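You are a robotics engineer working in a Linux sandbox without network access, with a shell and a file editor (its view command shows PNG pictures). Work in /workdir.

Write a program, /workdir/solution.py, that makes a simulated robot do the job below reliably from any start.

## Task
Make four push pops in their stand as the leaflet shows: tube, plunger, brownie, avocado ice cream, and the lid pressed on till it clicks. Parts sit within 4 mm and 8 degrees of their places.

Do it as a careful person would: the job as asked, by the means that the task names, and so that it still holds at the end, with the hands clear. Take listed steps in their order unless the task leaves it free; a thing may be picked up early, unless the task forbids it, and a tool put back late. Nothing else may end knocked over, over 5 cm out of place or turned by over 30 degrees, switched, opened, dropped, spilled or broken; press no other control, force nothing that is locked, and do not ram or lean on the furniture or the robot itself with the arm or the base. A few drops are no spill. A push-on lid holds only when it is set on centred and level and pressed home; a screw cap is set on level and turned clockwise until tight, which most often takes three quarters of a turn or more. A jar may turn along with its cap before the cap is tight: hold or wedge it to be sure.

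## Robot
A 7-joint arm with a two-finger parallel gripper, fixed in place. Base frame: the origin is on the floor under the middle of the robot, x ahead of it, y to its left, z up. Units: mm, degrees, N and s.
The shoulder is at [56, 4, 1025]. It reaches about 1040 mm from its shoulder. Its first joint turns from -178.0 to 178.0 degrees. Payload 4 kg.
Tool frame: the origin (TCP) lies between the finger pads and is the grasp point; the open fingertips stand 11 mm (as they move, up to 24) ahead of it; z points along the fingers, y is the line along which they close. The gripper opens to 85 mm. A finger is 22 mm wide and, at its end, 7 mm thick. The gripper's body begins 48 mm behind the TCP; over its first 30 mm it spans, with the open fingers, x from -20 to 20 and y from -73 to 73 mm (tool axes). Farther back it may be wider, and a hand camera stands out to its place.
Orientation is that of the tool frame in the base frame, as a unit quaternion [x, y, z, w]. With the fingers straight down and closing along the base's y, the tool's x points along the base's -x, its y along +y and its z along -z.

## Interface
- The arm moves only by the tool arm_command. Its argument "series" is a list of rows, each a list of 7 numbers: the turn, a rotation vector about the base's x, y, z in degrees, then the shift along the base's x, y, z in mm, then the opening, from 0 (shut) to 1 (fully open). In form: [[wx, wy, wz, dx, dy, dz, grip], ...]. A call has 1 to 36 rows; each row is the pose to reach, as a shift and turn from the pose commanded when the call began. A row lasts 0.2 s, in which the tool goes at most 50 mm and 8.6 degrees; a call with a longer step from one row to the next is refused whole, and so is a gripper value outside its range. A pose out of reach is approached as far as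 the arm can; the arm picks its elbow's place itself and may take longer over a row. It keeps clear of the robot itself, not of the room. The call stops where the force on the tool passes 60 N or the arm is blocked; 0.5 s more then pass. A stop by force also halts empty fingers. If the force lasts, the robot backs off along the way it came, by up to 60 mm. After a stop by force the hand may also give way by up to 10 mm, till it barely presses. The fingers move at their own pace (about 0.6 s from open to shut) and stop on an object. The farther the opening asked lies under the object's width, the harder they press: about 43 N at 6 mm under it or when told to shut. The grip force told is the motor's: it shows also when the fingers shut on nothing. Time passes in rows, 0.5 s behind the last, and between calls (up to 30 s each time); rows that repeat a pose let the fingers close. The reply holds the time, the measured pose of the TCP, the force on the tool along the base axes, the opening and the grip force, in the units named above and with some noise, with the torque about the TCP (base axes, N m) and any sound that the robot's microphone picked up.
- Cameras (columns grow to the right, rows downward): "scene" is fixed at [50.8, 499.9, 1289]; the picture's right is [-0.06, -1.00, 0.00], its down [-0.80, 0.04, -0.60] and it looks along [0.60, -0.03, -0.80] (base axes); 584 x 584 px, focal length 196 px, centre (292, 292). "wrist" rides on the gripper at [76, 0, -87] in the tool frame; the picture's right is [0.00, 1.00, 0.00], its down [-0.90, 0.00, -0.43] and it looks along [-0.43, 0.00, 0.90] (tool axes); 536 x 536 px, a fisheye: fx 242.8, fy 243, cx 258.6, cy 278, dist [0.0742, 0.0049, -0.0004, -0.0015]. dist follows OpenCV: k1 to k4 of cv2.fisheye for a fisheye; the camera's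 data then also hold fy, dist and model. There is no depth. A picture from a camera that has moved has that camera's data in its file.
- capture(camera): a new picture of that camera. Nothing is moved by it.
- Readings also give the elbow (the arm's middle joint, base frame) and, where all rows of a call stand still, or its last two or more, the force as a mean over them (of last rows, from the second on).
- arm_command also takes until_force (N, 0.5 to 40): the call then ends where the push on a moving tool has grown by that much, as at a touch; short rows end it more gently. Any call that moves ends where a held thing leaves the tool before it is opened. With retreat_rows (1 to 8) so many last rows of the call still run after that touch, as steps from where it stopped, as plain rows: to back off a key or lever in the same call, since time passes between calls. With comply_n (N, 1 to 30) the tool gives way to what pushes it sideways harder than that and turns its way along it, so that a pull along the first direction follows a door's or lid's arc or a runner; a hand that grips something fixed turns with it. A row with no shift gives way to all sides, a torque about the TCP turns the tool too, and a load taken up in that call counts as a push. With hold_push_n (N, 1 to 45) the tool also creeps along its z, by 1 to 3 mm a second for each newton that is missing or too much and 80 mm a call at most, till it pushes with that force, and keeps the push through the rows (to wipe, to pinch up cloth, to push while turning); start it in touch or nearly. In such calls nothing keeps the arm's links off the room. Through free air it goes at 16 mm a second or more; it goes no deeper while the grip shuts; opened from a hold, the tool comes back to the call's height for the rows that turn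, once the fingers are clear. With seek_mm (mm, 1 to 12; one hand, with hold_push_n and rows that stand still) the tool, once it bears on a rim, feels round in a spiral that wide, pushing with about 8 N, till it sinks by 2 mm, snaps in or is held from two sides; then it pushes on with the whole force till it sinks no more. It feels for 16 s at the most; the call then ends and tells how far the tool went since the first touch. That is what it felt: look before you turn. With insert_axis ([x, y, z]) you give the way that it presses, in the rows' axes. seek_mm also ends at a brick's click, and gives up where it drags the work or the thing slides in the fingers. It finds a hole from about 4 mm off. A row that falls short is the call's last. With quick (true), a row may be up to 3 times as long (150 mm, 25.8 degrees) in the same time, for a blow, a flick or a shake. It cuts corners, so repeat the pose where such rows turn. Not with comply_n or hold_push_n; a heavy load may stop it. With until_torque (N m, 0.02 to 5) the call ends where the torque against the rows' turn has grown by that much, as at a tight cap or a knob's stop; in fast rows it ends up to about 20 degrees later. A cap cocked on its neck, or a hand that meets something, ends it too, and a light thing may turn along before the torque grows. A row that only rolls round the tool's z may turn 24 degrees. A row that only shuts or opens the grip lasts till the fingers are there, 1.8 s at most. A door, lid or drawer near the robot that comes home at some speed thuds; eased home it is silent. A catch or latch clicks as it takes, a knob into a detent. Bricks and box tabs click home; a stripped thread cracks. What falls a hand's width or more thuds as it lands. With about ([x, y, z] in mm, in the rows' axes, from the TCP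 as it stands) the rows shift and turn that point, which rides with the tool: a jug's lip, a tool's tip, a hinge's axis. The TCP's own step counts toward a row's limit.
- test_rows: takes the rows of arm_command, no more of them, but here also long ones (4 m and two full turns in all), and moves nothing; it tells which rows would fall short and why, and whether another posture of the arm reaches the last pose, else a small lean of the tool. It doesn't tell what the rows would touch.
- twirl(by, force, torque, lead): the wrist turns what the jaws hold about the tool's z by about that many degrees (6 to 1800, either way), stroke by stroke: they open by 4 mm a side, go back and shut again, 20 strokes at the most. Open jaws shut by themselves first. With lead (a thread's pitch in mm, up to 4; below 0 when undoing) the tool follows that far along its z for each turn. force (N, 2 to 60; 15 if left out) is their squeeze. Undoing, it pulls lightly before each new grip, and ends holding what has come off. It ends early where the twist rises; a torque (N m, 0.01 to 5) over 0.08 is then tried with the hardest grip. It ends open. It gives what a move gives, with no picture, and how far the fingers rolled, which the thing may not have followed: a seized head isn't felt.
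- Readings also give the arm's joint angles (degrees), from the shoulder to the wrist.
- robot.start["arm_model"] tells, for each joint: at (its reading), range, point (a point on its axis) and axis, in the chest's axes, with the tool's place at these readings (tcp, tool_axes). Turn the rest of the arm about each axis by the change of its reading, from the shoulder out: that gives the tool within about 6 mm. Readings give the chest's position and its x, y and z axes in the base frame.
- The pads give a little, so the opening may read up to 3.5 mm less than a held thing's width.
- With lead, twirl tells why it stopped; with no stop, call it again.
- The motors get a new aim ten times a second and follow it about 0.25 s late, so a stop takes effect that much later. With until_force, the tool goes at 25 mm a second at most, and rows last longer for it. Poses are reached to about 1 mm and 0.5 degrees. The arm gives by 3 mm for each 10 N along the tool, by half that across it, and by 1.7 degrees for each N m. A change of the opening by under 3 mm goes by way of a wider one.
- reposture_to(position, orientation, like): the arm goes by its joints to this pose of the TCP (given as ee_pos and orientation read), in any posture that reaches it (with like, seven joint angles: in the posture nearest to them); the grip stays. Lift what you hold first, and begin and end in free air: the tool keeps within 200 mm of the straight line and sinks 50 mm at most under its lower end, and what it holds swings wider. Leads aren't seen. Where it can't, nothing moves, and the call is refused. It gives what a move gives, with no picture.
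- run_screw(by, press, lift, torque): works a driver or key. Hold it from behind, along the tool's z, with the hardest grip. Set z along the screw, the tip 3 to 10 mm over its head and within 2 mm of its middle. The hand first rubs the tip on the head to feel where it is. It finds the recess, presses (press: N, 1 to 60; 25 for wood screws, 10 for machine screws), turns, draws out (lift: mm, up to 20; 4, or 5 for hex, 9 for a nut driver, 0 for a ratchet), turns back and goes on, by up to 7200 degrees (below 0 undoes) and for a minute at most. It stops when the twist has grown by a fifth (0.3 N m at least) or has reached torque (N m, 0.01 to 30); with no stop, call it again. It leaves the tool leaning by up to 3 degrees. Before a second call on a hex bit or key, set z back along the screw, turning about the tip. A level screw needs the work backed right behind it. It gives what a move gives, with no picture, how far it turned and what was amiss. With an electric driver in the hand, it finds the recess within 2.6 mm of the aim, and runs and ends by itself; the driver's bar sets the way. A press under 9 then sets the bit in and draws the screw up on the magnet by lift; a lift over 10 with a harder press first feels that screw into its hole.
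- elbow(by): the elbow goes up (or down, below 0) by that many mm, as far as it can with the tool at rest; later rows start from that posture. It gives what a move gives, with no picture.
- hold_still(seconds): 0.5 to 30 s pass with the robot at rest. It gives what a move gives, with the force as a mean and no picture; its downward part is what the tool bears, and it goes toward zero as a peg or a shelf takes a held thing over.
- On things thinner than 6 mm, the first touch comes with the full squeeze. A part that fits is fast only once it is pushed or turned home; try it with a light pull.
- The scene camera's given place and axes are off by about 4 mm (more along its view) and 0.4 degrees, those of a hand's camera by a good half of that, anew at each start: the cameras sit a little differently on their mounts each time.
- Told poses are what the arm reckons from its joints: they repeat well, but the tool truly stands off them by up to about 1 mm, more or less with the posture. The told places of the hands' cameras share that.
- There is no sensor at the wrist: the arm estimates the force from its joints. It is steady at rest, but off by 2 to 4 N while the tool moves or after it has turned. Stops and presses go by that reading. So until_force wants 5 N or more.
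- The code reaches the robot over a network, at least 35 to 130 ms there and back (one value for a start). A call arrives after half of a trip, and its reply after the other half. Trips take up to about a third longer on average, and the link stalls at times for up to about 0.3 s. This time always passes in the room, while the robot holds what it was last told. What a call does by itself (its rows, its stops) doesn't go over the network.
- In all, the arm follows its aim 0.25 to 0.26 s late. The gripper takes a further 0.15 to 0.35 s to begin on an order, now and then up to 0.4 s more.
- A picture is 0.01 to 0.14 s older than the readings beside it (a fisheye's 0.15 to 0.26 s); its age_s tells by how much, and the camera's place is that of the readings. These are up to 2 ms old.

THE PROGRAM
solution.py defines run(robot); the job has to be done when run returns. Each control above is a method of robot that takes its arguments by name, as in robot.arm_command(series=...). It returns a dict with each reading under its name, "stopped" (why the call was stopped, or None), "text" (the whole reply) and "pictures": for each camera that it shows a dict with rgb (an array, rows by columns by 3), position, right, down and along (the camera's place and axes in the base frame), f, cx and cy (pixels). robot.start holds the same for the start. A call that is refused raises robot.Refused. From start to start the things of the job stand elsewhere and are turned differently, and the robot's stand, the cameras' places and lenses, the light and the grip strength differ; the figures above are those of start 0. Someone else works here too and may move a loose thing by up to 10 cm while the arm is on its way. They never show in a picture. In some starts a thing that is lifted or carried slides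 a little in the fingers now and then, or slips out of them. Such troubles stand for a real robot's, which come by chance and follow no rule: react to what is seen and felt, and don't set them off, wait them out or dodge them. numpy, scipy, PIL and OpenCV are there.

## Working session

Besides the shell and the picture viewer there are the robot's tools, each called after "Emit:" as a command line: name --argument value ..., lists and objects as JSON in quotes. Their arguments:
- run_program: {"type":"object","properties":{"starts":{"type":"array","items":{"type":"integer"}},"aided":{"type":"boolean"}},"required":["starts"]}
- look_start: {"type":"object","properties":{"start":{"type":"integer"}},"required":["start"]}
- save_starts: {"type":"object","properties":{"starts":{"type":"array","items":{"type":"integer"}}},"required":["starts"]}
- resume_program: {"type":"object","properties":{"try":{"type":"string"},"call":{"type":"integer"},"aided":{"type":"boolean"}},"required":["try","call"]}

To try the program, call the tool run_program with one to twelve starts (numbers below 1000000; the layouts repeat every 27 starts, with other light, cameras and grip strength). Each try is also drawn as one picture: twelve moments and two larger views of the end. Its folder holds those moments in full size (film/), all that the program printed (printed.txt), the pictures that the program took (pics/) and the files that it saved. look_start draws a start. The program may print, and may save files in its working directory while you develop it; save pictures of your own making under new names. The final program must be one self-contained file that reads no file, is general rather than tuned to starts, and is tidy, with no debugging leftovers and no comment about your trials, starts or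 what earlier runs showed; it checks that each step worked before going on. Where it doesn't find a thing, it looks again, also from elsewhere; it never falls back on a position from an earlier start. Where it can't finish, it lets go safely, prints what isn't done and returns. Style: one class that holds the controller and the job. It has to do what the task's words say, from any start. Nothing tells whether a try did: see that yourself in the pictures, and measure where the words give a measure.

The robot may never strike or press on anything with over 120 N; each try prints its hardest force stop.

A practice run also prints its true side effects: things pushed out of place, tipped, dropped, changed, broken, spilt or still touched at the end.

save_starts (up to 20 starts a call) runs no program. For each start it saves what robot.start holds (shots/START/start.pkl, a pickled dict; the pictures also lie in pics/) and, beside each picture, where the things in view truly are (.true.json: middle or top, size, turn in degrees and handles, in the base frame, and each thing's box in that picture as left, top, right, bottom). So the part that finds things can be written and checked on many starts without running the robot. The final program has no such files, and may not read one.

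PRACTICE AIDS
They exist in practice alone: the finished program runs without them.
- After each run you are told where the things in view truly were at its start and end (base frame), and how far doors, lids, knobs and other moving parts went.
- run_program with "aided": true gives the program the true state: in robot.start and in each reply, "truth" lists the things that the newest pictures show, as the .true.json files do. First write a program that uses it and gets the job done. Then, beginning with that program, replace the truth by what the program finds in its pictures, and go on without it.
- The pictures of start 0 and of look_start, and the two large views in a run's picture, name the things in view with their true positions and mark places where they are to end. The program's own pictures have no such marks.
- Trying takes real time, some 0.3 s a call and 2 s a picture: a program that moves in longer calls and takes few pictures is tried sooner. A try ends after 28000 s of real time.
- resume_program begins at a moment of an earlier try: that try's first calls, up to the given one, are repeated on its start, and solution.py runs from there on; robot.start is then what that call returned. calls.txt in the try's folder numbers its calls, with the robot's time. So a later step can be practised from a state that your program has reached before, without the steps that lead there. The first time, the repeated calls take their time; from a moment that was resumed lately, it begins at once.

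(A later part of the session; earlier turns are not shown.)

```bash
cd /workdir; cat src/50_move.py src/20_arm.py
```

```text
    # Moving

    def send(self, poses, **options):
        """Take the tool through these poses; False if it was stopped or fell short."""
        for first in range(0, len(poses), 36):
            batch = poses[first:first + 36]
            rows = [[*turn_between(self.aim[1], axes), *(position - self.aim[0]), self.opening / 85]
                    for position, axes in batch]
            self.read(self.robot.arm_command(series=np.array(rows).tolist(), **options))
            if self.reply["stopped"] or "out of reach" in self.reply["text"]:
                self.aim = (self.position, self.axes)
                return False
            self.aim = batch[-1]
        return True

    def move(self, *poses, step=40.0, **options):
        legs = zip((self.aim,) + poses, poses)
        return self.send([row for start, end in legs for row in line(start, end, step)], **options)

    def centre_on(self, pose):
        """Go to a pose nearby, and bob the tool until the joints' friction no longer keeps it beside it."""
        if length(self.aim[0] - pose[0]) > 1.5:
            self.move(pose)
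        for attempt in range(7):
            miss = (pose[0] - self.position) * [1, 1, 0]
            if length(miss) < 0.3:
                break
            aim = self.aim[0] + 0.4 * miss * (attempt > 0)
            self.send([(aim + 1.5 * UP + 0.5 * unit(miss), pose[1]), (aim, pose[1])])

    def set_opening(self, opening):
        if opening != self.opening:
            self.opening = float(np.clip(opening, 0, 85))
            self.send([self.aim])

    def hub(self, position, yaw, height=TRAVEL):
        """A pose in free air near this one, fingers down, that the arm reaches in its plain posture."""
        position = position * [1, 1, 0] + height * UP
        for _ in range(4):
            for name, away in (("wall", 90), ("leaflet", 180)):
                if name in self.fixtures:
                    position += max(0, 135 - distance(position, self.fixtures[name])) * heading(self.stand.yaw + away)
            out = (position - self.shoulder) * [1, 1, 0]
            position = position - out + unit(out) * np.clip(length(out), 270, 640 - 0.5 * (height - TRAVEL))
        return position, fingers_down(bearing(out) + np.clip(wrap(yaw - bearing(out)), -165, 165))

    def travel(self, hub, swivel=0.0):
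        """Go by the joints from one pose in free air to another; the tool dips where the elbow swivels."""
        if self.aim[0][2] < TRAVEL - 45 or angle(self.aim[1][:, 2], -UP) > 15:
            self.withdraw()
        if swivel != self.swivel:
            self.swivel = swivel
            start, end = (self.hub(position, 0.0, TRAVEL + 90)[0] for position, _ in (self.aim, hub))
            return self.move((start, self.aim[1])) and self.travel((end, hub[1]), swivel) and self.move(hub)
        goal = posture(hub[0] - self.shoulder, hub[1], swivel)
        if np.abs(goal - self.joints).max() < 2:
            return self.move(hub)
        try:
            self.read(self.robot.reposture_to(position=hub[0].tolist(), like=goal.tolist(),
                                              orientation=Rotation.from_matrix(hub[1]).as_quat().tolist()))
        except self.robot.Refused:
            way = [arm_pose(self.joints + (goal - self.joints) * share) for share in np.linspace(0.1, 1, 10)]
            return self.move(*[(position + self.shoulder, axes) for position, axes, _, _ in way], hub)
        self.aim = (self.position, self.axes) if self.reply["stopped"] else hub
        return not self.reply["stopped"]

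    def withdraw(self):
        """Rise from wherever the tool is into free air."""
        self.move(lifted(self.aim, np.clip(TRAVEL - self.position[2], 0, HOVER)), step=20)
        self.move(self.hub(self.position - 100 * self.axes[:, 2], tool_yaw(self.axes)))

    def look_from(self, hub):
        self.travel(hub)
        return self.look()

    # Planning

    def obstacles(self, but=None):
        rims = [Record(centre=self.spot(0, left, SOCKET_FLOOR), axis=UP, half=np.array([30, 14])) for left in SOCKETS]
        column = Record(centre=self.shoulder - 340 * UP, axis=UP, half=np.array([60, 400]))
        parts = [solid for part in self.parts() if part is not but for solid in rods(part)]
        return self.solids(*self.fixtures) + rims + [column] + parts

    def strain(self, position, axes):
        """For each swivel, a cost for nearing the joints' ends at and over these tool poses."""
        ends = np.array([position, position + HOVER * UP]) - self.shoulder
        room = np.array([joint_room(posture(ends, axes, swivel)).min(0) for swivel in SWIVELS])
        return np.where(room > 0, ramp(room, 14, 0) ** 2 + np.abs(SWIVELS)[:, None] / 50, np.inf)

    def options(self, part, grip, play, lift=None):
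        """The poses of a grip on a part with their costs, infinite where the hand has no room or the arm no reach.

        The fingers are to open by the play; with a lift, their lowest corner is brought to that height.
        """
        width, position, axes = grip
        if lift is not None:
            position = position + (lift - lowest_tip(position, axes, width))[..., None] * UP
        tilt, roll = angle(axes[..., 2], -UP), 90 - angle(axes[..., 1], UP)
        cost = np.where((tilt < 81) & (np.abs(roll) < 35), 0.6 * (tilt / 45) ** 2 + 0.5 * (roll / 15) ** 2, np.inf)
        for place, frame in self.mishaps:
            cost += 1.5 * (length(position - place) < 25) * (np.sum(axes * frame, (-1, -2)) > 2.8)
        usable = cost < np.inf
        if usable.any():
            cost[usable] += self.strain(position[usable], axes[usable]).min(0)
        usable = cost < np.inf
        if usable.any():
            balls = np.vstack([hand_balls(width + play), hand_balls(width)[:10]])
            lowest = (position[usable][:, 2:] + axes[usable][:, 2] @ balls[:, :3].T - balls[:, 3]).min(1)
            gap = clearance(position[usable], axes[usable], balls, self.obstacles(part.beside))
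            fits = (gap > 1.5) & (lowest > self.floor_under(part.centre) + 1.9)
            cost[usable] += np.where(fits, 2 * ramp(gap, 12, 1.5) ** 3, np.inf)
        return Record(part=part, width=width, play=play, lift=lift, position=position, axes=axes, cost=cost)

    def way_in(self, pose, swivel, balls, load, obstacles):
        """Poses that lead from a hub to where the tool hovers over this pose; None if there is no free way."""
        position, axes = self.hub(pose[0] - 100 * pose[1][:, 2], tool_yaw(pose[1]))
        first, last = (posture(end[0] - self.shoulder, end[1], swivel) for end in ((position, axes), pose))
        first[6] = np.clip(last[6] + wrap(first[6] - last[6]), -162, 162)
        hub, near = (position, arm_pose(first)[1]), raised(pose, 25)
        for back, rise in ((0, 0), (0, 60), (25, 0), (25, 60), (0, 120), (50, 0), (50, 60)):
            hover = (raised(pose, HOVER)[0] - back * unit(pose[1][:, 2] * [1, 1, 0]), pose[1])
            ways = [hub, raised(hover, rise), hover] if rise else [hub, hover]
            steps = [step for start, end in zip(ways, ways[1:]) for step in line(start, end, 15)]
            room = clearance(*map(np.array, zip(*steps, *line(hover, near, 15))), balls, obstacles)
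            wanted = np.minimum(np.arange(len(room), 0, -1) * 0.8, 10)
            if np.any(room < wanted) or clearance(*map(np.array, zip(*steps)), load, obstacles).min() < 3:
                continue
            joints = first
            for position, axes in steps[::2] + [hover, near, pose]:
                joints = follow(joints, position - self.shoulder, axes)
                elbow = arm_pose(joints)[3][3] + self.shoulder
                if joint_room(joints) < -2 or distance(elbow, self.solids("wall")) < 85:
                    break
            else:
                return ways
        return None

    def cheapest(self, options, lean, held=None):
        """The cheapest of the options at one lean, with its route; without a route it is struck out instead."""
        yaw = np.argmin(options.cost[lean])
        pose = options.position[lean, yaw], options.axes[lean, yaw]
        held = held or in_tool(options.part, pose)
        load = np.insert(corners(held.kind, held.centre[None], held.axis[None])[0], 3, 4, axis=1)
        balls, obstacles = hand_balls(options.width + options.play), self.obstacles(options.part.beside)
        for strain, swivel in sorted(zip(self.strain(pose[0][None], pose[1][None])[:, 0], SWIVELS)):
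            route = strain < np.inf and self.way_in(pose, swivel, balls, load, obstacles)
            if route:
                return Record(**vars(options), pose=pose, route=route, swivel=swivel, held=held)
        options.cost[lean, yaw] = np.inf
        return None

    def pair(self, picks, puts, limit=np.inf):
        """The cheapest grip that serves both to pick a part up and to put it down."""
        for _ in range(120):
            totals = picks.cost.min(1) + puts.cost.min(1)
            lean = np.argmin(totals)
            if totals[lean] >= limit:
                break
            pick = self.cheapest(picks, lean)
            put = pick and self.cheapest(puts, lean, pick.held)
            if put:
                return Record(cost=totals[lean], pick=pick, put=put)
        return None

    def pick_options(self, part, hold="rim"):
        """Grips on a loose part, with the fingers well open or, failing room for that, barely."""
        part = Record(kind=part.kind, centre=part.centre, axis=part.axis, beside=part)
        if part.kind in FILLINGS and self.socket_under(part) is not None and part.centre[2] > TUBE_RIM - 20:
            return [self.edge_options(part)]
        wide, narrow = (self.options(part, grips(part, hold), play) for play in (14, 7))
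        narrow.cost += 0.7
        return [wide, narrow]

    def edge_options(self, part):
        """Grips on what stands out of a tube's mouth of a part that is stuck there."""
        _, high, radius = SHAPES[part.kind][0]
        sunk = TUBE_RIM + 3.2 - (part.centre + high * part.axis)[2]
        aside = np.clip(sunk / (np.hypot(*part.axis[:2]) + 0.01), 0, 11)
        _, position, axes = grips(part, "rim")
        position = position - (aside + 11) * ramp(aside, 0, 2) * unit(part.axis * [1, 1, 0])
        picks = self.options(part, (2 * np.sqrt(radius ** 2 - aside ** 2), position, axes), 9, TUBE_RIM + 2)
        picks.position -= 1.5 * UP
        picks.cost += aside * angle(axes[..., 2], -UP) / 20 + 20 * np.abs(axes[..., 2, 1]) - 2
        return picks

    def seat(self, kind, socket):
        """A part as it is to sit in a socket."""
        tube = self.seated[socket][0] if self.seated[socket] else None
        centre = (tube.centre if tube else self.spot(0, SOCKETS[socket], 0)) * [1, 1, 0] + SEATS[kind] * UP
        return Record(kind=kind, centre=centre, axis=UP, beside=tube, socket=socket)

    def put_options(self, kind, socket):
        """Grips with which a part can be put in its place; what goes in a tube is let go in its mouth."""
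        part = self.seat(kind, socket)
        puts = self.options(part, grips(part, "rim"), 9, TUBE_RIM + 1.5 if kind in FILLINGS else None)
        puts.cost += (angle(puts.axes[..., 2], -UP) / (25 if kind == "lid" else 45)) ** 2
        return puts

    def plan(self, parts, places):
        """The cheapest way to take one of these parts to one of these places."""
        best = None
        ways = [(picks, puts) for part in parts for picks in self.pick_options(part) for puts in places]
        for picks, puts in sorted(ways, key=lambda way: np.min(way[0].cost.min(1) + way[1].cost.min(1))):
            best = self.pair(picks, puts, best.cost if best else np.inf) or best
        return best

    def free_spots(self, part):
        """A few places on the table with room round them, the roomiest first."""
        grid = level_grid(self.stand.centre, self.stand.yaw, (-300, 260), (-400, 480), 10).reshape(-1, 3)
        room = np.minimum(distance(grid + (TABLE + 10) * UP, self.obstacles(part)), self.table_margin(grid) - 10)
        out = length((grid - self.shoulder)[:, :2])
        worth = np.where(room > 45, np.minimum(room, 100) - 0.2 * np.maximum(np.abs(out - 480) - 110, 0), -np.inf)
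        spots = []
        while len(spots) < 4 and worth.max() > 0:
            spots.append(grid[np.argmax(worth)])
            worth[length(grid - spots[-1]) < 70] = -np.inf
        return spots

    def rests(self, part):
        """Poses in which a part could be let go on a free spot of the table."""
        slopes = [0.27] if part.kind == "plunger" else [] if part.axis[2] > 0.5 else [1.0 * (part.kind == "lid")]
        axes = [unit(heading(yaw) + slope * UP) for slope in slopes for yaw in np.arange(0.0, 360, 30)]
        for spot in self.free_spots(part):
            for axis in axes + [UP] * (part.kind != "plunger"):
                points = corners(part.kind, spot[None], axis[None])[0]
                lift = (TABLE + 1.5 - points[:24, 2].min()) * UP
                if distance(points + lift, self.obstacles(part)).min() > 12:
                    yield Record(kind=part.kind, centre=spot + lift, axis=axis, beside=part, socket=None)

    def detour(self, part, places):
        """The cheapest way to lay a part down elsewhere, so that it can then be taken to one of these places."""
        onward = np.min([puts.cost.min(1) for puts in places], 0)
        regrips = [self.options(rest, grips(rest, "rim"), 20) for rest in self.rests(part)]
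        costs = [np.min(regrip.cost.min(1) + onward) for regrip in regrips]
        holds = ("rim", "stick", "faces") if part.kind == "plunger" else ("rim",)
        firsts = {hold: self.pick_options(part, hold) for hold in holds}
        best = None
        for cost, regrip in sorted(zip(costs, regrips), key=lambda entry: entry[0])[:8]:
            if not any(self.pair(regrip, puts, cost + 1) for puts in places):
                continue
            for hold in holds:
                puts = self.options(regrip.part, grips(regrip.part, hold), 16)
                for picks in firsts[hold]:
                    plan = self.pair(picks, puts, 2 * (best.cost - cost) if best else np.inf)
                    if plan:
                        best, plan.cost = plan, plan.cost / 2 + cost
        return best

def arm_pose(joints):
    """The TCP, the tool's axes, the joints' axes and their places, all from the shoulder."""
    frame, place, hinges, places = np.eye(3), np.zeros(3), [], []
    for joint, hinge, link in zip(turn(joints[:, None] * HINGES), HINGES, LINKS):
        hinges.append(frame @ hinge)
        places.append(place)
        frame = frame @ joint
        place = place + frame @ link
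    return place, frame * [-1, -1, 1], np.array(hinges), np.array(places)


def ball_joint(frame):
    """The twist, bend and roll of three joints in a row that together give this turn."""
    side = np.where(frame[..., :1, 2] < 0, -1, 1)
    return -bearing(side * frame[..., :, 2]), side[..., 0] * angle(frame[..., 2], UP), bearing(-side * frame[..., 2, :])


def posture(position, axes, swivel):
    """Joint angles for stacks of tool poses from the shoulder, with the elbow swivelled from straight up."""
    upper, fore, hand = LINKS[[2, 4, 6], 2]
    wrist = position - hand * axes[..., 2]
    elbow = np.arccos(np.clip((dot(wrist, wrist) - upper ** 2 - fore ** 2) / (2 * upper * fore), -1, 1))
    lift = angle(unit(wrist), UP) - np.degrees(np.arctan2(fore * np.sin(elbow), upper + fore * np.cos(elbow)))
    facing, elbow = turn(bearing(wrist)[..., None] * UP), np.degrees(elbow)
    upper_arm = turn(swivel * unit(wrist)) @ facing @ turn(lift[..., None] * HINGES[1])
    forearm = upper_arm @ turn(elbow[..., None] * HINGES[3])
    twist, *shoulder = ball_joint(np.swapaxes(facing, -1, -2) @ upper_arm)
    wrist_joints = ball_joint(np.swapaxes(forearm, -1, -2) @ (axes * [-1, -1, 1]))
    return np.stack([bearing(wrist) - twist, *shoulder, elbow, *wrist_joints], -1)


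def joint_room(joints):
    """Degrees to the nearest end of a joint's working range."""
    return np.minimum(joints - JOINT_RANGE[0], JOINT_RANGE[1] - joints).min(-1)


def follow(joints, position, axes):
    """The joint angles at which the arm arrives when a row sends its tool to a pose nearby."""
    for _ in range(3):
        place, frame, hinges, places = arm_pose(joints)
        slopes = np.vstack([np.cross(hinges, place - places).T / 1000, hinges.T])
        error = np.r_[(position - place) / 1000, np.radians(turn_between(frame, axes))]
        joints = joints + np.degrees(np.linalg.lstsq(slopes, error, rcond=None)[0])
    return joints


def line(start, end, step=40.0, step_turn=7.0):
    """Tool poses along the straight way from one pose to another, without the first."""
    shift, rotation = end[0] - start[0], turn_between(start[1], end[1])
    count = int(max(length(shift) / step, length(rotation) / step_turn)) + 1
    return [(start[0] + share * shift, turn(share * rotation) @ start[1]) for share in np.arange(1, count + 1) / count]


def hand_balls(opening):
    """Balls (x, y, z, radius) in the tool's frame that cover the hand, with a margin on its body."""
    sections = finger_sections(opening)
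    levels = sections[0, 3] - np.array([0, 6, 13, 20, 27, 34, 42, 47, 58, 70, 85, 105])
    cuts = np.stack([np.interp(-levels, -sections[:, 3], column) for column in sections.T], 1)
    balls = [(x * share, side * y, z, 0.035 * (levels[0] - z)) for x, inner, outer, z in cuts
             for side in (-1, 1) for share, y in ((-1, inner), (-1, outer), (0, outer), (1, outer), (1, inner))]
    balls += [(0, 0, z, 46) for z in range(-115, -260, -28)]
    balls += [(x, 0, -96, 25) for x in (45, 62, 80)]
    balls += [(-38, y, z, 21) for y in (-14, 14) for z in (-88, -104)]
    balls += [(60, y, -149, 25) for y in (-30, 0, 30)]
    return np.array(balls + [(0, 0, -280, 72), (0, 0, -310, 84)], float)


def clearance(position, axes, balls, obstacles):
    """The least gap between balls that ride with the tool and the obstacles, for a stack of tool poses."""
    points = position[:, None] + balls[:, :3] @ np.swapaxes(axes, 1, 2)
    radii = np.broadcast_to(balls[:, 3], points.shape[:2])
    gaps = np.full(radii.shape, 50.0)
    for solid in obstacles:
        half = solid.half
        reach = np.abs(solid.axes) @ half if len(half) == 3 else half[0] + np.abs(solid.axis) * half[1]
        if np.all(np.abs(position - solid.centre).min(0) < reach + 400):
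            near = points[..., 2] - radii < solid.centre[2] + reach[2] + 15
            gaps[near] = np.minimum(gaps[near], distance(points[near], [solid]) - radii[near])
    return gaps.min(1)


def lowest_tip(position, axes, width):
    """The height of the lowest corner of the fingertips."""
    return (position[..., 2] + fingertip(width) * axes[..., 2, 2]
            - 11 * np.abs(axes[..., 2, 0]) - width / 2 * np.abs(axes[..., 2, 1]))


def lifted(pose, height):
    return pose[0] + height * UP, pose[1]


def raised(pose, height):
    """A tool pose lifted without moving it along the line on which the fingers close."""
    closing = pose[1][..., 1]
    return pose[0] + height * unit(UP - closing[..., 2:] * closing), pose[1]


def carried(part, pose):
    """A part given in the tool's frame, in the base frame."""
    return Record(kind=part.kind, centre=pose[0] + pose[1] @ part.centre, axis=pose[1] @ part.axis)


def in_tool(part, pose):
    return Record(kind=part.kind, centre=(part.centre - pose[0]) @ pose[1], axis=part.axis @ pose[1])


def matched(pose, held, part):
    """The tool pose nearest to this one that brings the held part to where the other part is."""
    axes = turn(swing(pose[1] @ held.axis, part.axis)) @ pose[1]
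    return part.centre - axes @ held.centre, axes


def grips(part, hold):
    """A part's width, and tool poses that hold it by its rim, stick or faces: a row for each grip, turned round it."""
    low, high, radius = SHAPES[part.kind][hold == "stick"]
    lean, yaw = np.meshgrid([-90.0, 90.0] * 3 if hold == "faces" else LEANS,
                            np.arange(0, 360, 7.5) + bearing(part.axis), indexing="ij")
    hinge = [1, 0, 0] if hold == "faces" else [0, 1, 0]
    axes = turn(swing(UP, unit(part.axis + 1e-6))) @ fingers_down(yaw) @ turn(lean[..., None] * hinge)
    width, aside, level, depth = 2 * radius, 0 * lean, 0 * lean, 6
    if hold == "faces":
        width, aside, depth = high - low + 1, aside + np.repeat([0, -7, 7], 2)[:, None], -7
    elif hold == "stick":
        level = level - 25
    else:
        aside = np.clip(lean / 9, -5, 5)
        over_corner = 6 * np.cos(np.radians(lean)) + (11 - np.abs(aside)) * np.abs(np.sin(np.radians(lean)))
        level = FINGER_LEVELS[part.kind] + np.maximum(over_corner, 6)
    pinch = np.stack([-aside, 0 * lean, 0 * lean + fingertip(width) - depth], -1)
    return width, part.centre + level[..., None] * part.axis - (axes @ pinch[..., None])[..., 0], axes


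def present_grip(part, held, width):
    """Like grips(), but for the one lean at which a part is already held."""
    axes = turn(np.arange(0, 360, 7.5)[None, :, None] * part.axis) @ turn(swing(held.axis + 1e-6, part.axis))
    return width, part.centre - axes @ held.centre, axes
```

```bash
cd /workdir; cat src/10_optics.py; cat dev/tail.py; cat dev/off.py; cat dev/exp4.py; cat dev/sum.sh
```

```text
def lens_radius(view, theta):
    square = theta * theta
    k = view.dist
    return theta * (1 + square * (k[0] + square * (k[1] + square * (k[2] + square * k[3]))))


def project(view, points):
    x, y, z = np.float32(view.axes @ points.reshape(-1, 3).T - (view.axes @ view.eye)[:, None])
    if view.dist is None:
        scale = 1 / np.maximum(z, 1.0)
    else:
        out = np.sqrt(x * x + y * y) + 1e-6
        scale = lens_radius(view, np.minimum(np.arctan2(out, z), 1.6)) / out
    pixels = [side * scale * focal + middle for side, focal, middle in zip((x, y), view.focal, view.middle)]
    return np.stack(pixels, -1).reshape(*points.shape[:-1], 2)


def rays(view, pixels):
    """The directions in which these pixels of a fisheye view look."""
    flat = (pixels - view.middle) / view.focal
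    thetas = np.linspace(0, 1.6, 200)
    theta = np.interp(length(flat), lens_radius(view, thetas), thetas)[..., None]
    return np.concatenate([unit(flat) * np.sin(theta), np.cos(theta)], -1) @ view.axes


def sample(image, pixels):
    flat = pixels.reshape(-1, 2).astype(np.float32)
    padded = np.pad(flat, ((0, -len(flat) % 256), (0, 0))).reshape(-1, 256, 2)
    values = cv2.remap(image, padded, None, cv2.INTER_LINEAR)
    return values.reshape(-1, *image.shape[2:])[:len(flat)].reshape(pixels.shape[:-1] + image.shape[2:])


def in_sight(view, points, pixels):
    return length(points - view.eye) < sample(view.depth, pixels)


def blur(image, sigma):
    return cv2.GaussianBlur(image, (0, 0), sigma)


def edge_field(tone):
    """Edge strength, from 0 to 1, times the cosine and sine of twice the edge's normal."""
    dx = cv2.Scharr(tone, -1, 1, 0, scale=1 / 32)
    dy = cv2.Scharr(tone, -1, 0, 1, scale=1 / 32)
    field = blur(cv2.merge([(dx * dx - dy * dy).sum(2), 2 * (dx * dy).sum(2)]), 0.6)
    size = length(field)
    return field / (size + 0.35 * blur(size, 2.5) + 0.012 ** 2)[..., None]


def likeness(view, what):
    """How much each pixel has the colour of this thing, judged against the table's wood."""
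    if what not in view.likeness:
        view.likeness.clear()
        light, warm, green = cv2.split(view.tone - view.wood)
        plain = ramp(np.abs(green), 0.11, 0.06)
        view.likeness[what] = {
            "wood": lambda: plain * ramp(np.abs(warm), 0.25, 0.15) * ramp(light, -0.9, -0.5),
            "rack": lambda: ramp(0.4 * warm - green, 0.02, 0.07) * ramp(warm, -0.08, 0.0),
            "stand": lambda: ramp(green, -0.06, -0.13) * ramp(warm, 0.0, -0.1),
            "grey": lambda: plain * ramp(warm, -0.18, -0.3),
            "tube": lambda: plain * ramp(light, -1.1, -0.6) * ramp(warm + 0.6 * np.maximum(light, 0), 0.15, -0.3) * 2,
            "plunger": lambda: plain * ramp(warm, -0.2, -0.36) * ramp(light, -0.9, -0.1) * 1.15,
            "brownie": lambda: ramp(light, -0.25, -0.5) * ramp(green, -0.025, -0.055) * ramp(green, -0.19, -0.14),
            "ice cream": lambda: ramp(green, 0.1, 0.18) * ramp(np.abs(warm + 0.1), 0.28, 0.16),
            "lid": lambda: ramp(green, 0.08, 0.16) * ramp(warm, -0.04, 0.12),
        }[what]().astype(np.float32)
    return view.likeness[what]


def circle(centre, axis, radius, count):
    """Points and tangents round circles; centres and axes may come in stacks."""
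    first, second = (v[..., None, :] for v in across(axis))
    a = np.arange(count)[:, None] * (2 * np.pi / count)
    return (centre[..., None, :] + radius * (first * np.cos(a) + second * np.sin(a)),
            second * np.cos(a) - first * np.sin(a))


def outline(kind, centre, axis, eye, count):
    """Points, tangents and visibility of the edges of a part, for a stack of its poses."""
    height = dot(eye - centre, axis)[:, None]
    sideways = eye - centre - height * axis
    away = length(sideways)[:, None] + 1e-6
    toward = sideways / away
    pieces = []
    for low, high, radius in SHAPES[kind]:
        if radius > 10:
            out, tangents = circle(0 * centre, axis, 1, count)
            wall_facing = dot(out, sideways[:, None]) - radius
            for level, sign in ((low, -1), (high, 1)):
                end, end_facing = sign * axis[:, None], sign * (height - level)
                points = (centre + level * axis)[:, None] + radius * out
                seen = (wall_facing > 0) | (end_facing > 0) | (kind == "tube")
                if kind in EDGE_RADII:
                    grazed = unit(np.abs(end_facing)[..., None] * out + np.abs(wall_facing)[..., None] * end)
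                    points = points + EDGE_RADII[kind] * (grazed - out - end)
                pieces.append((points, tangents, wall_facing * end_facing < 0 if kind == "brownie" else seen))
        steps = max(1, round((high - low) * count / 160))
        levels = low + (high - low) * (np.arange(steps)[:, None] + 0.5) / steps
        cosine = np.minimum(radius / away, 1)
        for side in (-1, 1):
            out = cosine * toward + side * np.sqrt(1 - cosine ** 2) * np.cross(axis, toward)
            points = (centre + radius * out)[:, None] + levels * axis[:, None]
            seen = np.repeat(cosine < 0.9, steps, 1)
            if radius < 10:
                share = (high - levels.T) / np.maximum(height - levels.T, 1e-6)
                seen &= (height < high) | (share * away > SHAPES[kind][0][2] + 2)
            pieces.append((points, np.broadcast_to(axis[:, None], points.shape), seen))
    return [np.concatenate(column, 1) for column in zip(*pieces)]


def filling(kind, centre, axis):
    """Points spread through the inside of a part, for a stack of its poses."""
    points = []
    for low, high, radius in SHAPES[kind]:
        if radius > 10:
            points += [circle(centre + level * axis, axis, radius - 5, 6)[0] for level in (low + 4, high - 4)]
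            points.append(centre[:, None])
        else:
            points.append(centre[:, None] + np.linspace(low + 3, high - 8, 8)[:, None] * axis[:, None])
    return np.concatenate(points, 1)


def corners(kind, centre, axis):
    """Points on the rims of a part and at the tip of its stick, for a stack of its poses."""
    (low, high, radius), *stick = SHAPES[kind]
    points = [circle(centre + level * axis, axis, radius, 12)[0] for level in (low, high)]
    points += [centre[:, None] + np.linspace(high, low, 6)[:, None] * axis[:, None] for low, high, _ in stick]
    return np.concatenate(points, 1)


def halo(kind, centre, axis, eye):
    """Points that show just outside a part, for a stack of its poses."""
    low, high, radius = SHAPES[kind][0]
    sight, axis = unit(centre - eye), axis[:, None]
    out = circle(0 * centre, sight, 1, 10)[0]
    along = dot(out, axis)[..., None]
    points = [np.where(along > 0, high, low) * axis + radius * unit(out - along * axis) + 6 * out]
    for low, high, radius in SHAPES[kind][1:]:
        aside = unit(np.cross(axis, sight[:, None])) * (radius + 6)
        points += [(low + np.array([[5], [25]])) * axis + side * aside for side in (-1, 1)]
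    return centre[:, None] + np.concatenate(points, 1)


def cover(view, part):
    """The pixels on which the body of a part shows."""
    shown = project(view, corners(part.kind, part.centre[None], part.axis[None])[0, :24])
    hull = cv2.convexHull(np.int32(shown + 0.1 * (shown - shown.mean(0)) + 0.5))
    return cv2.fillConvexPoly(np.zeros(view.depth.shape, np.uint8), hull, 1) > 0


def hide(view, part):
    """Let a view see no farther than the front of a part."""
    view.depth = np.minimum(view.depth, np.float32(np.where(cover(view, part), length(part.centre - view.eye) - 22, 3000)))


def trace(view, points, tangents):
    """Where edge points lie in a picture, and their normals there."""
    pixels = project(view, points)
    along = unit(project(view, points + 0.5 * tangents) - pixels)
    return pixels, along[..., ::-1] * np.float32([1, -1])


def edge_support(view, pixels, normals):
    field = sample(view.edges, pixels)
    x, y = normals[..., 0], normals[..., 1]
    return field[..., 0] * (x * x - y * y) + field[..., 1] * 2 * x * y


def resemblance(views, kind, centre, axis):
    """How well the edges and the colour in these views bear out each pose of a part."""
    sums = np.zeros((3, 2, len(centre)))
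    inside = filling(kind, centre, axis)
    for view in views:
        points, tangents, seen = outline(kind, centre, axis, view.eye, 20)
        pixels, normals = trace(view, points, tangents)
        seen = seen & in_sight(view, points, pixels)
        sums[0] += (edge_support(view, pixels, normals) * seen).sum(1), seen.sum(1)
        for total, points in zip(sums[1:], (inside, halo(kind, centre, axis, view.eye))):
            pixels = project(view, points)
            seen = in_sight(view, points, pixels)
            total += (sample(likeness(view, kind), pixels) * seen).sum(1), seen.sum(1)
    return sums[:, 0] / (sums[:, 1] + [[20], [1], [0.1]])


def nearest_edges(view, pixels, normals, reach):
    """How far along each normal the likeliest edge lies, and how clear it is."""
    steps = np.arange(-reach - 1, reach + 1.1, 0.5, dtype=np.float32)
    line = pixels[:, None] + steps[:, None] * normals[:, None]
    along = normals[:, None, ::-1] * np.float32([1, -1])
    profile = sum(sample(view.rgb, line + shift * along) for shift in (-1.2, 0, 1.2)) + 30
    profile = profile / profile.mean(1, keepdims=True) @ TONES
    slope = length(profile[:, 2:] - profile[:, :-2])
    before, here, after = slope[:, :-2], slope[:, 1:-1], slope[:, 2:]
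    clarity = here ** 2 / (here ** 2 + 0.025 ** 2) * ((here >= before) & (here > after))
    best = np.arange(len(pixels)), np.argmax(clarity * np.sqrt(here) * np.exp(-(steps[2:-2] / reach) ** 2), 1)
    bend = np.minimum(before - 2 * here + after, -1e-9)
    return (steps[2:-2] + np.clip(0.25 * (before - after) / bend, -0.5, 0.5))[best], clarity[best]


def robust_step(slopes, gaps, weights, x, spread, widths):
    """The change of x that closes most of the gaps, paying ever less heed to the wide ones."""
    step = np.zeros(len(x))
    for width in widths:
        weighted = slopes.T * (weights / (1 + ((gaps - slopes @ step) / width) ** 2))
        step = np.linalg.solve(weighted @ slopes + np.diag(spread ** -2), weighted @ gaps - x / spread ** 2)
    return step


def fit_edges(model, spread, reaches=(4, 3, 2, 2, 1.5)):
    """The parameters that lay a model on the pictures' edges, held near zero by their spread.

    model(parameters) gives, for each picture, its view, points, tangents and visibility.
    """
    spread = np.array(spread, float)
    x = np.zeros(len(spread))
    for reach in reaches:
        nudged = [model(x + 0.05 * step) for step in np.eye(len(x))]
        slopes, gaps, weights = [], [], []
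        for index, (view, points, tangents, seen) in enumerate(model(x)):
            pixels, normals = trace(view, points, tangents)
            gap, clarity = nearest_edges(view, pixels, normals, reach)
            slopes.append(np.stack([dot(project(*other[index][:2]) - pixels, normals) / 0.05
                                    for other in nudged], 1))
            gaps.append(gap)
            weights.append(clarity * (seen & in_sight(view, points, pixels)))
        slopes, gaps, weights = (np.concatenate(v).astype(float) for v in (slopes, gaps, weights))
        x += robust_step(slopes, gaps, weights, x, spread, reach * np.array([1, 0.5, 0.3, 0.3]))
    return x


def match_edges(model, guesses):
    """Like fit_edges(), but starting from the best of these guesses."""
    rough = max(guesses, key=lambda x: sum(edge_support(shown[0], *trace(*shown[:3])).sum() for shown in model(x)))
    return rough + fit_edges(lambda step: model(rough + step), guesses.std(0), (1.5, 1, 1))


def mosaic(views, images, points, doubt=0.01):
    """The mean of these images over the views that see each point; doubt dims what few see."""
    total = count = 0.0
    for view, image in zip(views, images):
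        pixels = project(view, points)
        weight = in_sight(view, points, pixels) * (300 / length(points - view.eye)) ** 2
        total, count = total + weight * sample(image, pixels), count + weight
    return np.float32(total / (count + doubt))


def border(half_x, half_y):
    """Points round a rectangle, about 8 mm apart."""
    xs, ys = (np.linspace(-half, half, int(half / 4) + 2) for half in (half_x, half_y))
    return np.array([(x, side * half_y, 0) for x in xs for side in (-1, 1)]
                    + [(side * half_x, y, 0) for y in ys for side in (-1, 1)])


def top_edges(solid):
    """Points and tangents round the top of a block."""
    points = border(*solid.half[:2]) + solid.half[2] * UP
    tangents = np.where(np.abs(points[:, :1]) < solid.half[0], [1, 0, 0], [0, 1, 0])
    return solid.centre + points @ solid.axes.T, tangents @ solid.axes.T


def best_placing(grid, layers, yaws):
    """Slide and turn patterns over maps laid on a level grid; give score, place and yaw.

    Each layer is a map and the points of the pattern at which it is averaged.
    """
    rows, columns = grid[1, 0] - grid[0, 0], grid[0, 1] - grid[0, 0]
    to_cells = np.stack([rows, columns], 1) / (rows @ rows)
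    best = (-np.inf, None, None)
    for yaw in yaws:
        score = 0
        for image, pattern in layers:
            cells = np.round(pattern @ turn(yaw * UP).T @ to_cells).astype(int)
            size = np.abs(cells).max()
            kernel = np.zeros((2 * size + 1,) * 2, np.float32)
            np.add.at(kernel, tuple((cells + size).T), 1 / len(cells))
            score = score + cv2.filter2D(image, -1, kernel, borderType=cv2.BORDER_CONSTANT)
        cell = np.unravel_index(np.argmax(score), score.shape)
        if score[cell] > best[0]:
            best = (score[cell], grid[cell].copy(), yaw)
    return best


def level_grid(origin, yaw, ahead, left, step):
    """Points on the floor plane, over these ranges ahead of and left of an origin."""
    return (origin * [1, 1, 0] + np.arange(*ahead, step)[:, None, None] * heading(yaw)
            + np.arange(*left, step)[None, :, None] * heading(yaw + 90.0))




# ---- development logging ----
import pickle, time, traceback
np.set_printoptions(precision=1, suppress=True, linewidth=200)
LOG = open('log.txt', 'w'); EV = []
def log(*a): print(*a, file=LOG, flush=True)
class Spy:
    def __init__(s, r): s.r = r; s.start = {**pickle.load(open('/workdir/shots/0/start.pkl', 'rb')), **{k: v for k, v in r.start.items() if v is not None and (k != 'pictures' or 'wrist' in v)}} if r.start.get('t', 1) else r.start; s.Refused = r.Refused; s.n = 0; s.pic = 0; s.truth = None
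    def __getattr__(s, name):
        def call(**kw):
            s.n += 1
            try: o = getattr(s.r, name)(**kw)
            except s.r.Refused as e: log('  #%d REFUSED' % s.n, name, str(e)[:200]); raise
            if name == 'capture': s.pic = s.n; s.truth = o.get('truth'); return o
            ex = [l[:160] for l in o['text'].split('\n') if l.split(':')[0] not in ('t','ee_pos','orientation','wrist_force','torque','width','gripper_force','joint angles','elbow','chest position','chest axes','mean force','stops so far') and 'joints allow' not in l]
            if ex: log('  #%d' % s.n, name, ex, 'z', o['ee_pos'][2], 'F', o['wrist_force'], 'w', o['width'])
            return o
        return call
def lean_of(h): return round(float(np.degrees(np.arctan2(h.axis[0], -h.axis[2]))), 1)
POSES = {}
class Dev(PushPopMaker):
    def uv(s, p): return ((p - s.stand.centre) @ turn(s.stand.yaw * UP)).round(1)
    def ev(s, tag, view, *parts): EV.append((tag, view.no, view.eye.copy(), view.axes, [(p.kind, p.centre.copy(), p.axis.copy()) for p in parts]))
    def view_of(s, p): v = super().view_of(p); v.no = s.robot.pic; POSES[v.no] = (s.position, s.axes, s.width); TRUTH[v.no] = s.robot.truth; return v
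    def near(s, c, r=30): return ' '.join('%s%s/%d' % (t['name'].replace('push pop ', '')[0], s.uv(t['centre'] - c * [1, 1, 0] + s.stand.centre), t['tilt']) for t in s.robot.truth or [] if np.linalg.norm((t['centre'] - c)[:2]) < r)
    def take_stock(s, views):
        old = list(s.loose); super().take_stock(views); new = [p for p in s.loose if not any(p is q for q in old)]
        log('STOCK #%d' % s.robot.n, len(views), 'missing', [s.missing(k) for k in SEATS], 'min score', min([round(p.score, 2) for p in new] + [1]))
        for p in new:
            if len(new) < 4 or p.score < .45 or (p.kind != 'plunger' and p.axis[2] < 1 - 1e-4): log('    found', p.kind, s.uv(p.centre), 'tilt %.0f sc %.2f' % (angle(p.axis, UP), p.score), s.near(p.centre, 40))
        for v in views: s.ev('stock', v, *s.loose)
    def next_plan(s, kind, sockets):
        t = time.time(); pickle.dump({k: v for k, v in vars(s).items() if k != 'robot'}, open('state%04d.pkl' % s.robot.n, 'wb'))
        p = super().next_plan(kind, sockets)
        log('PLAN #%d' % s.robot.n, 'NONE' if p is None else '%s %s -> %s cost %.1f lean %s w %d+%d tilt %.0f' % (p.pick.part.kind, s.uv(p.pick.part.centre), p.put.part.socket if p.put.part.socket is not None else s.uv(p.put.part.centre), p.cost, lean_of(p.pick.held), p.pick.width, p.pick.play, angle(p.pick.pose[1][:, 2], -UP)), '%.0fs' % (time.time() - t))
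        return p
    def confirm(s, view, part):
        o = super().confirm(view, part)
        if o is None: log('  GONE #%d' % view.no, part.kind, s.uv(part.centre), np.round(s.agreement(view, part), 2).tolist(), 'z %.0f' % s.position[2], s.near(part.centre, 40)); s.ev('gone', view, part)
        return o
    def grip(s, pick, part):
        super().grip(pick, part); log('  grip #%d' % s.robot.n, 'w', s.width, s.held and s.held.centre - pick.held.centre)
    def pick_up(s, pick):
        c = pick.part.beside.centre.copy(); o = super().pick_up(pick)
        log('  pick #%d' % s.robot.n, o or 'FAILED', 'corr', pick.part.beside.centre - c, 'w', s.width); return o
    def measure_held(s, view, held):
        d = view.depth.copy(); o = super().measure_held(view, held); v = Record(**{**vars(view), 'depth': d}); P = [carried(h, (s.position, s.axes)) for h in (o, held)]
        big = np.linalg.norm(o.centre - held.centre) > 2.2 or angle(o.axis, held.axis) > 2
        log('  held #%d' % view.no, 'SLID' * int(big), o.centre - held.centre, 'lean %.1f' % (lean_of(o) - lean_of(held)), np.round(s.agreement(v, P[0]), 2).tolist(), 'z %.1f' % P[0].centre[2], s.near(P[0].centre - 32 * P[0].axis * (o.kind == 'plunger'))); s.ev('held', view, *P); return o
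    def stand_shift(s, view):
        o = super().stand_shift(view); log('    shift #%d' % view.no, 'NOTE none' if o is None else o); return o
    def mouth(s, views, socket):
        o = super().mouth(views, socket); log('  sit #0 mouth', s.uv(np.r_[o, 0])[:2] - [0, SOCKETS[socket]], 'e 0 c 0'); return o
    def press_lid(s): super().press_lid(); log('  NOTE pressed', s.clicked)
    def follow_stand(s):
        c = s.stand.centre; super().follow_stand(); log('  NOTE stand', s.stand.centre - c)
    def centre_on(s, pose):
        n = s.robot.n; e = s.position - pose[0]; super().centre_on(pose); log('  centre', e, s.robot.n - n, s.position - pose[0])
    def lower(s, put):
        o = super().lower(put); log('  lower #%d' % s.robot.n, o or 'FAILED', s.position - put.pose[0], s.reply['wrist_force']); return o
    def bring_over(s, put):
        o = super().bring_over(put)
        if o is not put: log('  bring #%d' % s.robot.n, 'REPLANNED' if o else 'FAILED', 'w', s.width)
        return o
    def sitting(s, views, kind, socket):
        o = super().sitting(views, kind, socket); log('  sit #%d' % s.robot.n, kind, s.uv(o[0].centre)[:2] - [0, SOCKETS[socket]], 'e %.2f c %.2f' % o[1:])
        for v in views: s.ev('seat', v, o[0])
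        return o
    def inspect(s, kind, socket):
        n = len(s.seated[socket]); o = super().inspect(kind, socket); c = s.spot(0, SOCKETS[socket], 0)
        log('  seat #%d' % s.robot.n, kind, socket, 'ok' if len(s.seated[socket]) > n else 'STUCK %s tilt %.0f sc %.2f' % (s.uv(s.loose[-1].centre - c + s.stand.centre), angle(s.loose[-1].axis, UP), s.loose[-1].score) if o else 'ABSENT', s.near(c))
        return o
TRUTH = {}
def finish(m, t):
    log('END', [len(p) for p in m.seated], 'calls', m.robot.n, 't', m.reply['t'], 'real %.0f' % (time.time() - t), 'MB', __import__('resource').getrusage(0).ru_maxrss // 1024)
    for n, o in (('ev', EV), ('poses', POSES), ('truth', TRUTH)): pickle.dump(o, open(n + '.pkl', 'wb'))
def run(robot):
    m = Dev(Spy(robot)); t = time.time()
    try: m.work()
    except Exception: log(traceback.format_exc()); print('CRASH')
    finish(m, t)
import common as C, glob, pickle, time, sys
from common import grid, save, loadpic, standframe
from sol import *
import sol
np.set_printoptions(precision=2,suppress=True,linewidth=160)
SURV=(0,1,2,3,4,5,6,8,13,15,22,23)
class Off(PushPopMaker):
    def view_of(m,p,pose=None):
        if p.get('model')=='fisheye':
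            m.axes=np.array([p[k] for k in('right','down','along')]).T@m.camera_axes; m.position=p['position']-m.axes@m.camera_place
            if pose: m.position,m.axes,m.width=pose
        return super().view_of(p)
def maker(s): return Off(Record(start=C.start(s)))
def pics(s): return [loadpic(f) for f in sorted(glob.glob(f'/workdir/runs/008_start{s}/pics/*wrist.png'))[1:]]
def truth(s): return pickle.load(open(f'/workdir/runs/008_start{s}/truth.pkl','rb'))
def rgb(view):
    l,w,g=cv2.split(view.tone); G=l+2*g/3; m=l-g/3
    return np.clip(np.exp(np.dstack([m+w/2,G,m-w/2]))-10,0,255).astype(np.uint8)
def prepared(s):
    m=maker(s); m.sight_stand([m.view_of(p) for p in m.robot.start['pictures'].values()])
    V=[m.view_of(p) for p in pics(s)]; m.find_stand(V[:1])
    for v in V: m.situate(v)
    m.calibrate(V); return m,V
def crop(view,centre,rad,pts=(),size=300,cols=((255,0,0),(0,0,255),(0,255,0),(255,255,0))):
    c=project(view,centre); r=rad*243/np.linalg.norm(centre-view.eye); k=size/(2*r)
    M=np.float32([[k,0,size/2-k*c[0]],[0,k,size/2-k*c[1]]]); im=cv2.warpAffine(rgb(view),M,(size,size),flags=cv2.INTER_CUBIC)
    for P,col in zip(pts,cols):
        for p in project(view,P).reshape(-1,2): cv2.circle(im,tuple(np.int32((M@[*p,1])*8)),9,col,-1,cv2.LINE_AA,3)
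    return im
def topview(m,V,z=748,step=2):
    import warnings; warnings.simplefilter('ignore')
    G=level_grid(m.stand.centre,m.stand.yaw,(-330,400),(-520,600),step)[::-1,::-1]+z*UP; st=[]
    for v in V:
        px=project(v,G); im=sample(v.rgb,px); im[sample(v.depth,px)<1]=np.nan; st.append(im)
    im=np.ascontiguousarray(np.nan_to_num(np.nanmedian(st,0)).astype(np.uint8))
    def px(P):
        d=(P-G[0,0])@turn(m.stand.yaw*UP); return np.int32(-d[...,1::-1]/step*8)
    for name,ss in m.fixtures.items():
        for b in ss:
            if len(b.half)==2: cv2.circle(im,px(b.centre),int(b.half[0]/step*8),(255,255,255),1,16,3); continue
            c=np.array([(-1,-1,1),(-1,1,1),(1,1,1),(1,-1,1)] if name!='leaflet' else [(-1,-1,-.97),(-1,1,-.97),(-1,1,1),(-1,-1,1)])
            cv2.polylines(im,[px(b.centre+(c*b.half)@b.axes.T)],True,(0,0,255),1,16,3)
    cv2.line(im,px((m.table.centre-m.table.axes@m.table.half)),px((m.table.centre-m.table.axes@m.table.half)+1000*m.table.axes[:,1]),(0,0,255),1,16,3)
    for p in m.loose:
        for lo,hi,r in SHAPES[p.kind]:
            for l in (lo,hi): cv2.polylines(im,[px(circle(p.centre+l*p.axis,p.axis,r,20)[0])],True,{'tube':(0,255,255),'plunger':(255,0,0)}.get(p.kind,(255,0,255)),1,16,3)
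            cv2.line(im,px(p.centre+lo*p.axis),px(p.centre+hi*p.axis),(255,0,0),1,16,3)
    return im
def shape_pts(v,p,n=40):
    P,T,se=[c[0] for c in outline(p.kind,p.centre[None],p.axis[None],v.eye,n)]; return P[se&in_sight(v,P,project(v,P))]
def near_views(V,c,n): return sorted([v for v in V if in_sight(v,c[None],project(v,c[None]))[0]],key=lambda v:np.linalg.norm(v.eye-c))[:n]
def why(m,p,hold='rim',play=7,n=3):
    w,pos,ax=grips(p,hold); tilt=angle(ax[...,2],-UP); roll=90-angle(ax[...,1],UP)
    J=posture(pos-m.shoulder,ax,0.); room=np.minimum(*(joint_room(posture(pos+h*UP-m.shoulder,ax,0.)) for h in(0,HOVER)))
    ok=(tilt<81)&(abs(roll)<35); b=np.vstack([hand_balls(w+play),hand_balls(w)[:10]])
    G={k:clearance(pos[ok],ax[ok],b,v) for k,v in {**m.fixtures,'parts':[s for q in m.parts() if q is not p for s in rods(q)]}.items()}
    G['floor']=np.where((pos[ok][:,2:]+ax[ok][:,2]@b[:,:3].T-b[:,3]).min(1)-740>1.9,50,-30); geo=np.array(list(G.values())).min(0); G['room']=room[ok]
    for i in np.argsort(-geo)[:n]: print(f"  {hold} tilt {tilt[ok][i]:.0f} cam {wrap(tool_yaw(ax[ok][i])-m.stand.yaw):.0f}",{k:round(float(v[i]),1) for k,v in G.items() if v[i]<8},J[ok][i].round())
def load(run,state=None):
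    "maker in the last (or given) saved state of a run, and a function call no -> view"
    d=glob.glob(f'/workdir/runs/{run}')[0]; s=int(d.split('start')[-1]); m=maker(s if s<32 else s%27)
    vars(m).update(pickle.load(open(sorted(glob.glob(d+'/state*.pkl'))[-1] if state is None else f'{d}/state{state:04d}.pkl','rb'))); P=pickle.load(open(d+'/poses.pkl','rb'))
    def view(no): v=m.view_of(loadpic(C.callpic(d,no)),P[no]); v.no=no; return v
    return m,view,sorted(k for k in P if k)

def run(robot):
    m = Dev(Spy(robot)); t = time.time()
    try:
        vars(m).update(pickle.load(open('/workdir/runs/014_start0/state0039.pkl', 'rb')))
        m.set_opening(0)
        p = m.spot(-60, 0, 830); h = m.hub(p, m.stand.yaw); m.travel(h); m.move((p, h[1]))
        m.move((m.spot(-25, 0, 830), h[1]), step=3, until_force=30); log(m.uv(m.position), m.reply['wrist_force'])
        m.move((p, h[1])); m.withdraw(); m.look()
    except Exception: log(traceback.format_exc()); print('CRASH')
    finish(m, t)
#!/bin/bash
# unusual lines of all logs of a run
for d in /workdir/runs/$1_start*; do echo "== $(basename $d) $(cat $d/printed.txt 2>/dev/null | head -3 | tr '\n' ' ')"; grep -E "GONE|FAILED|SLID|REPLANNED|STUCK|ABSENT|END|NONE|Traceback|Error|REFUSED|found|thud|stopped|left the|-> \[|NOTE" $d/log.txt | cut -c1-${2:-170}; done
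```

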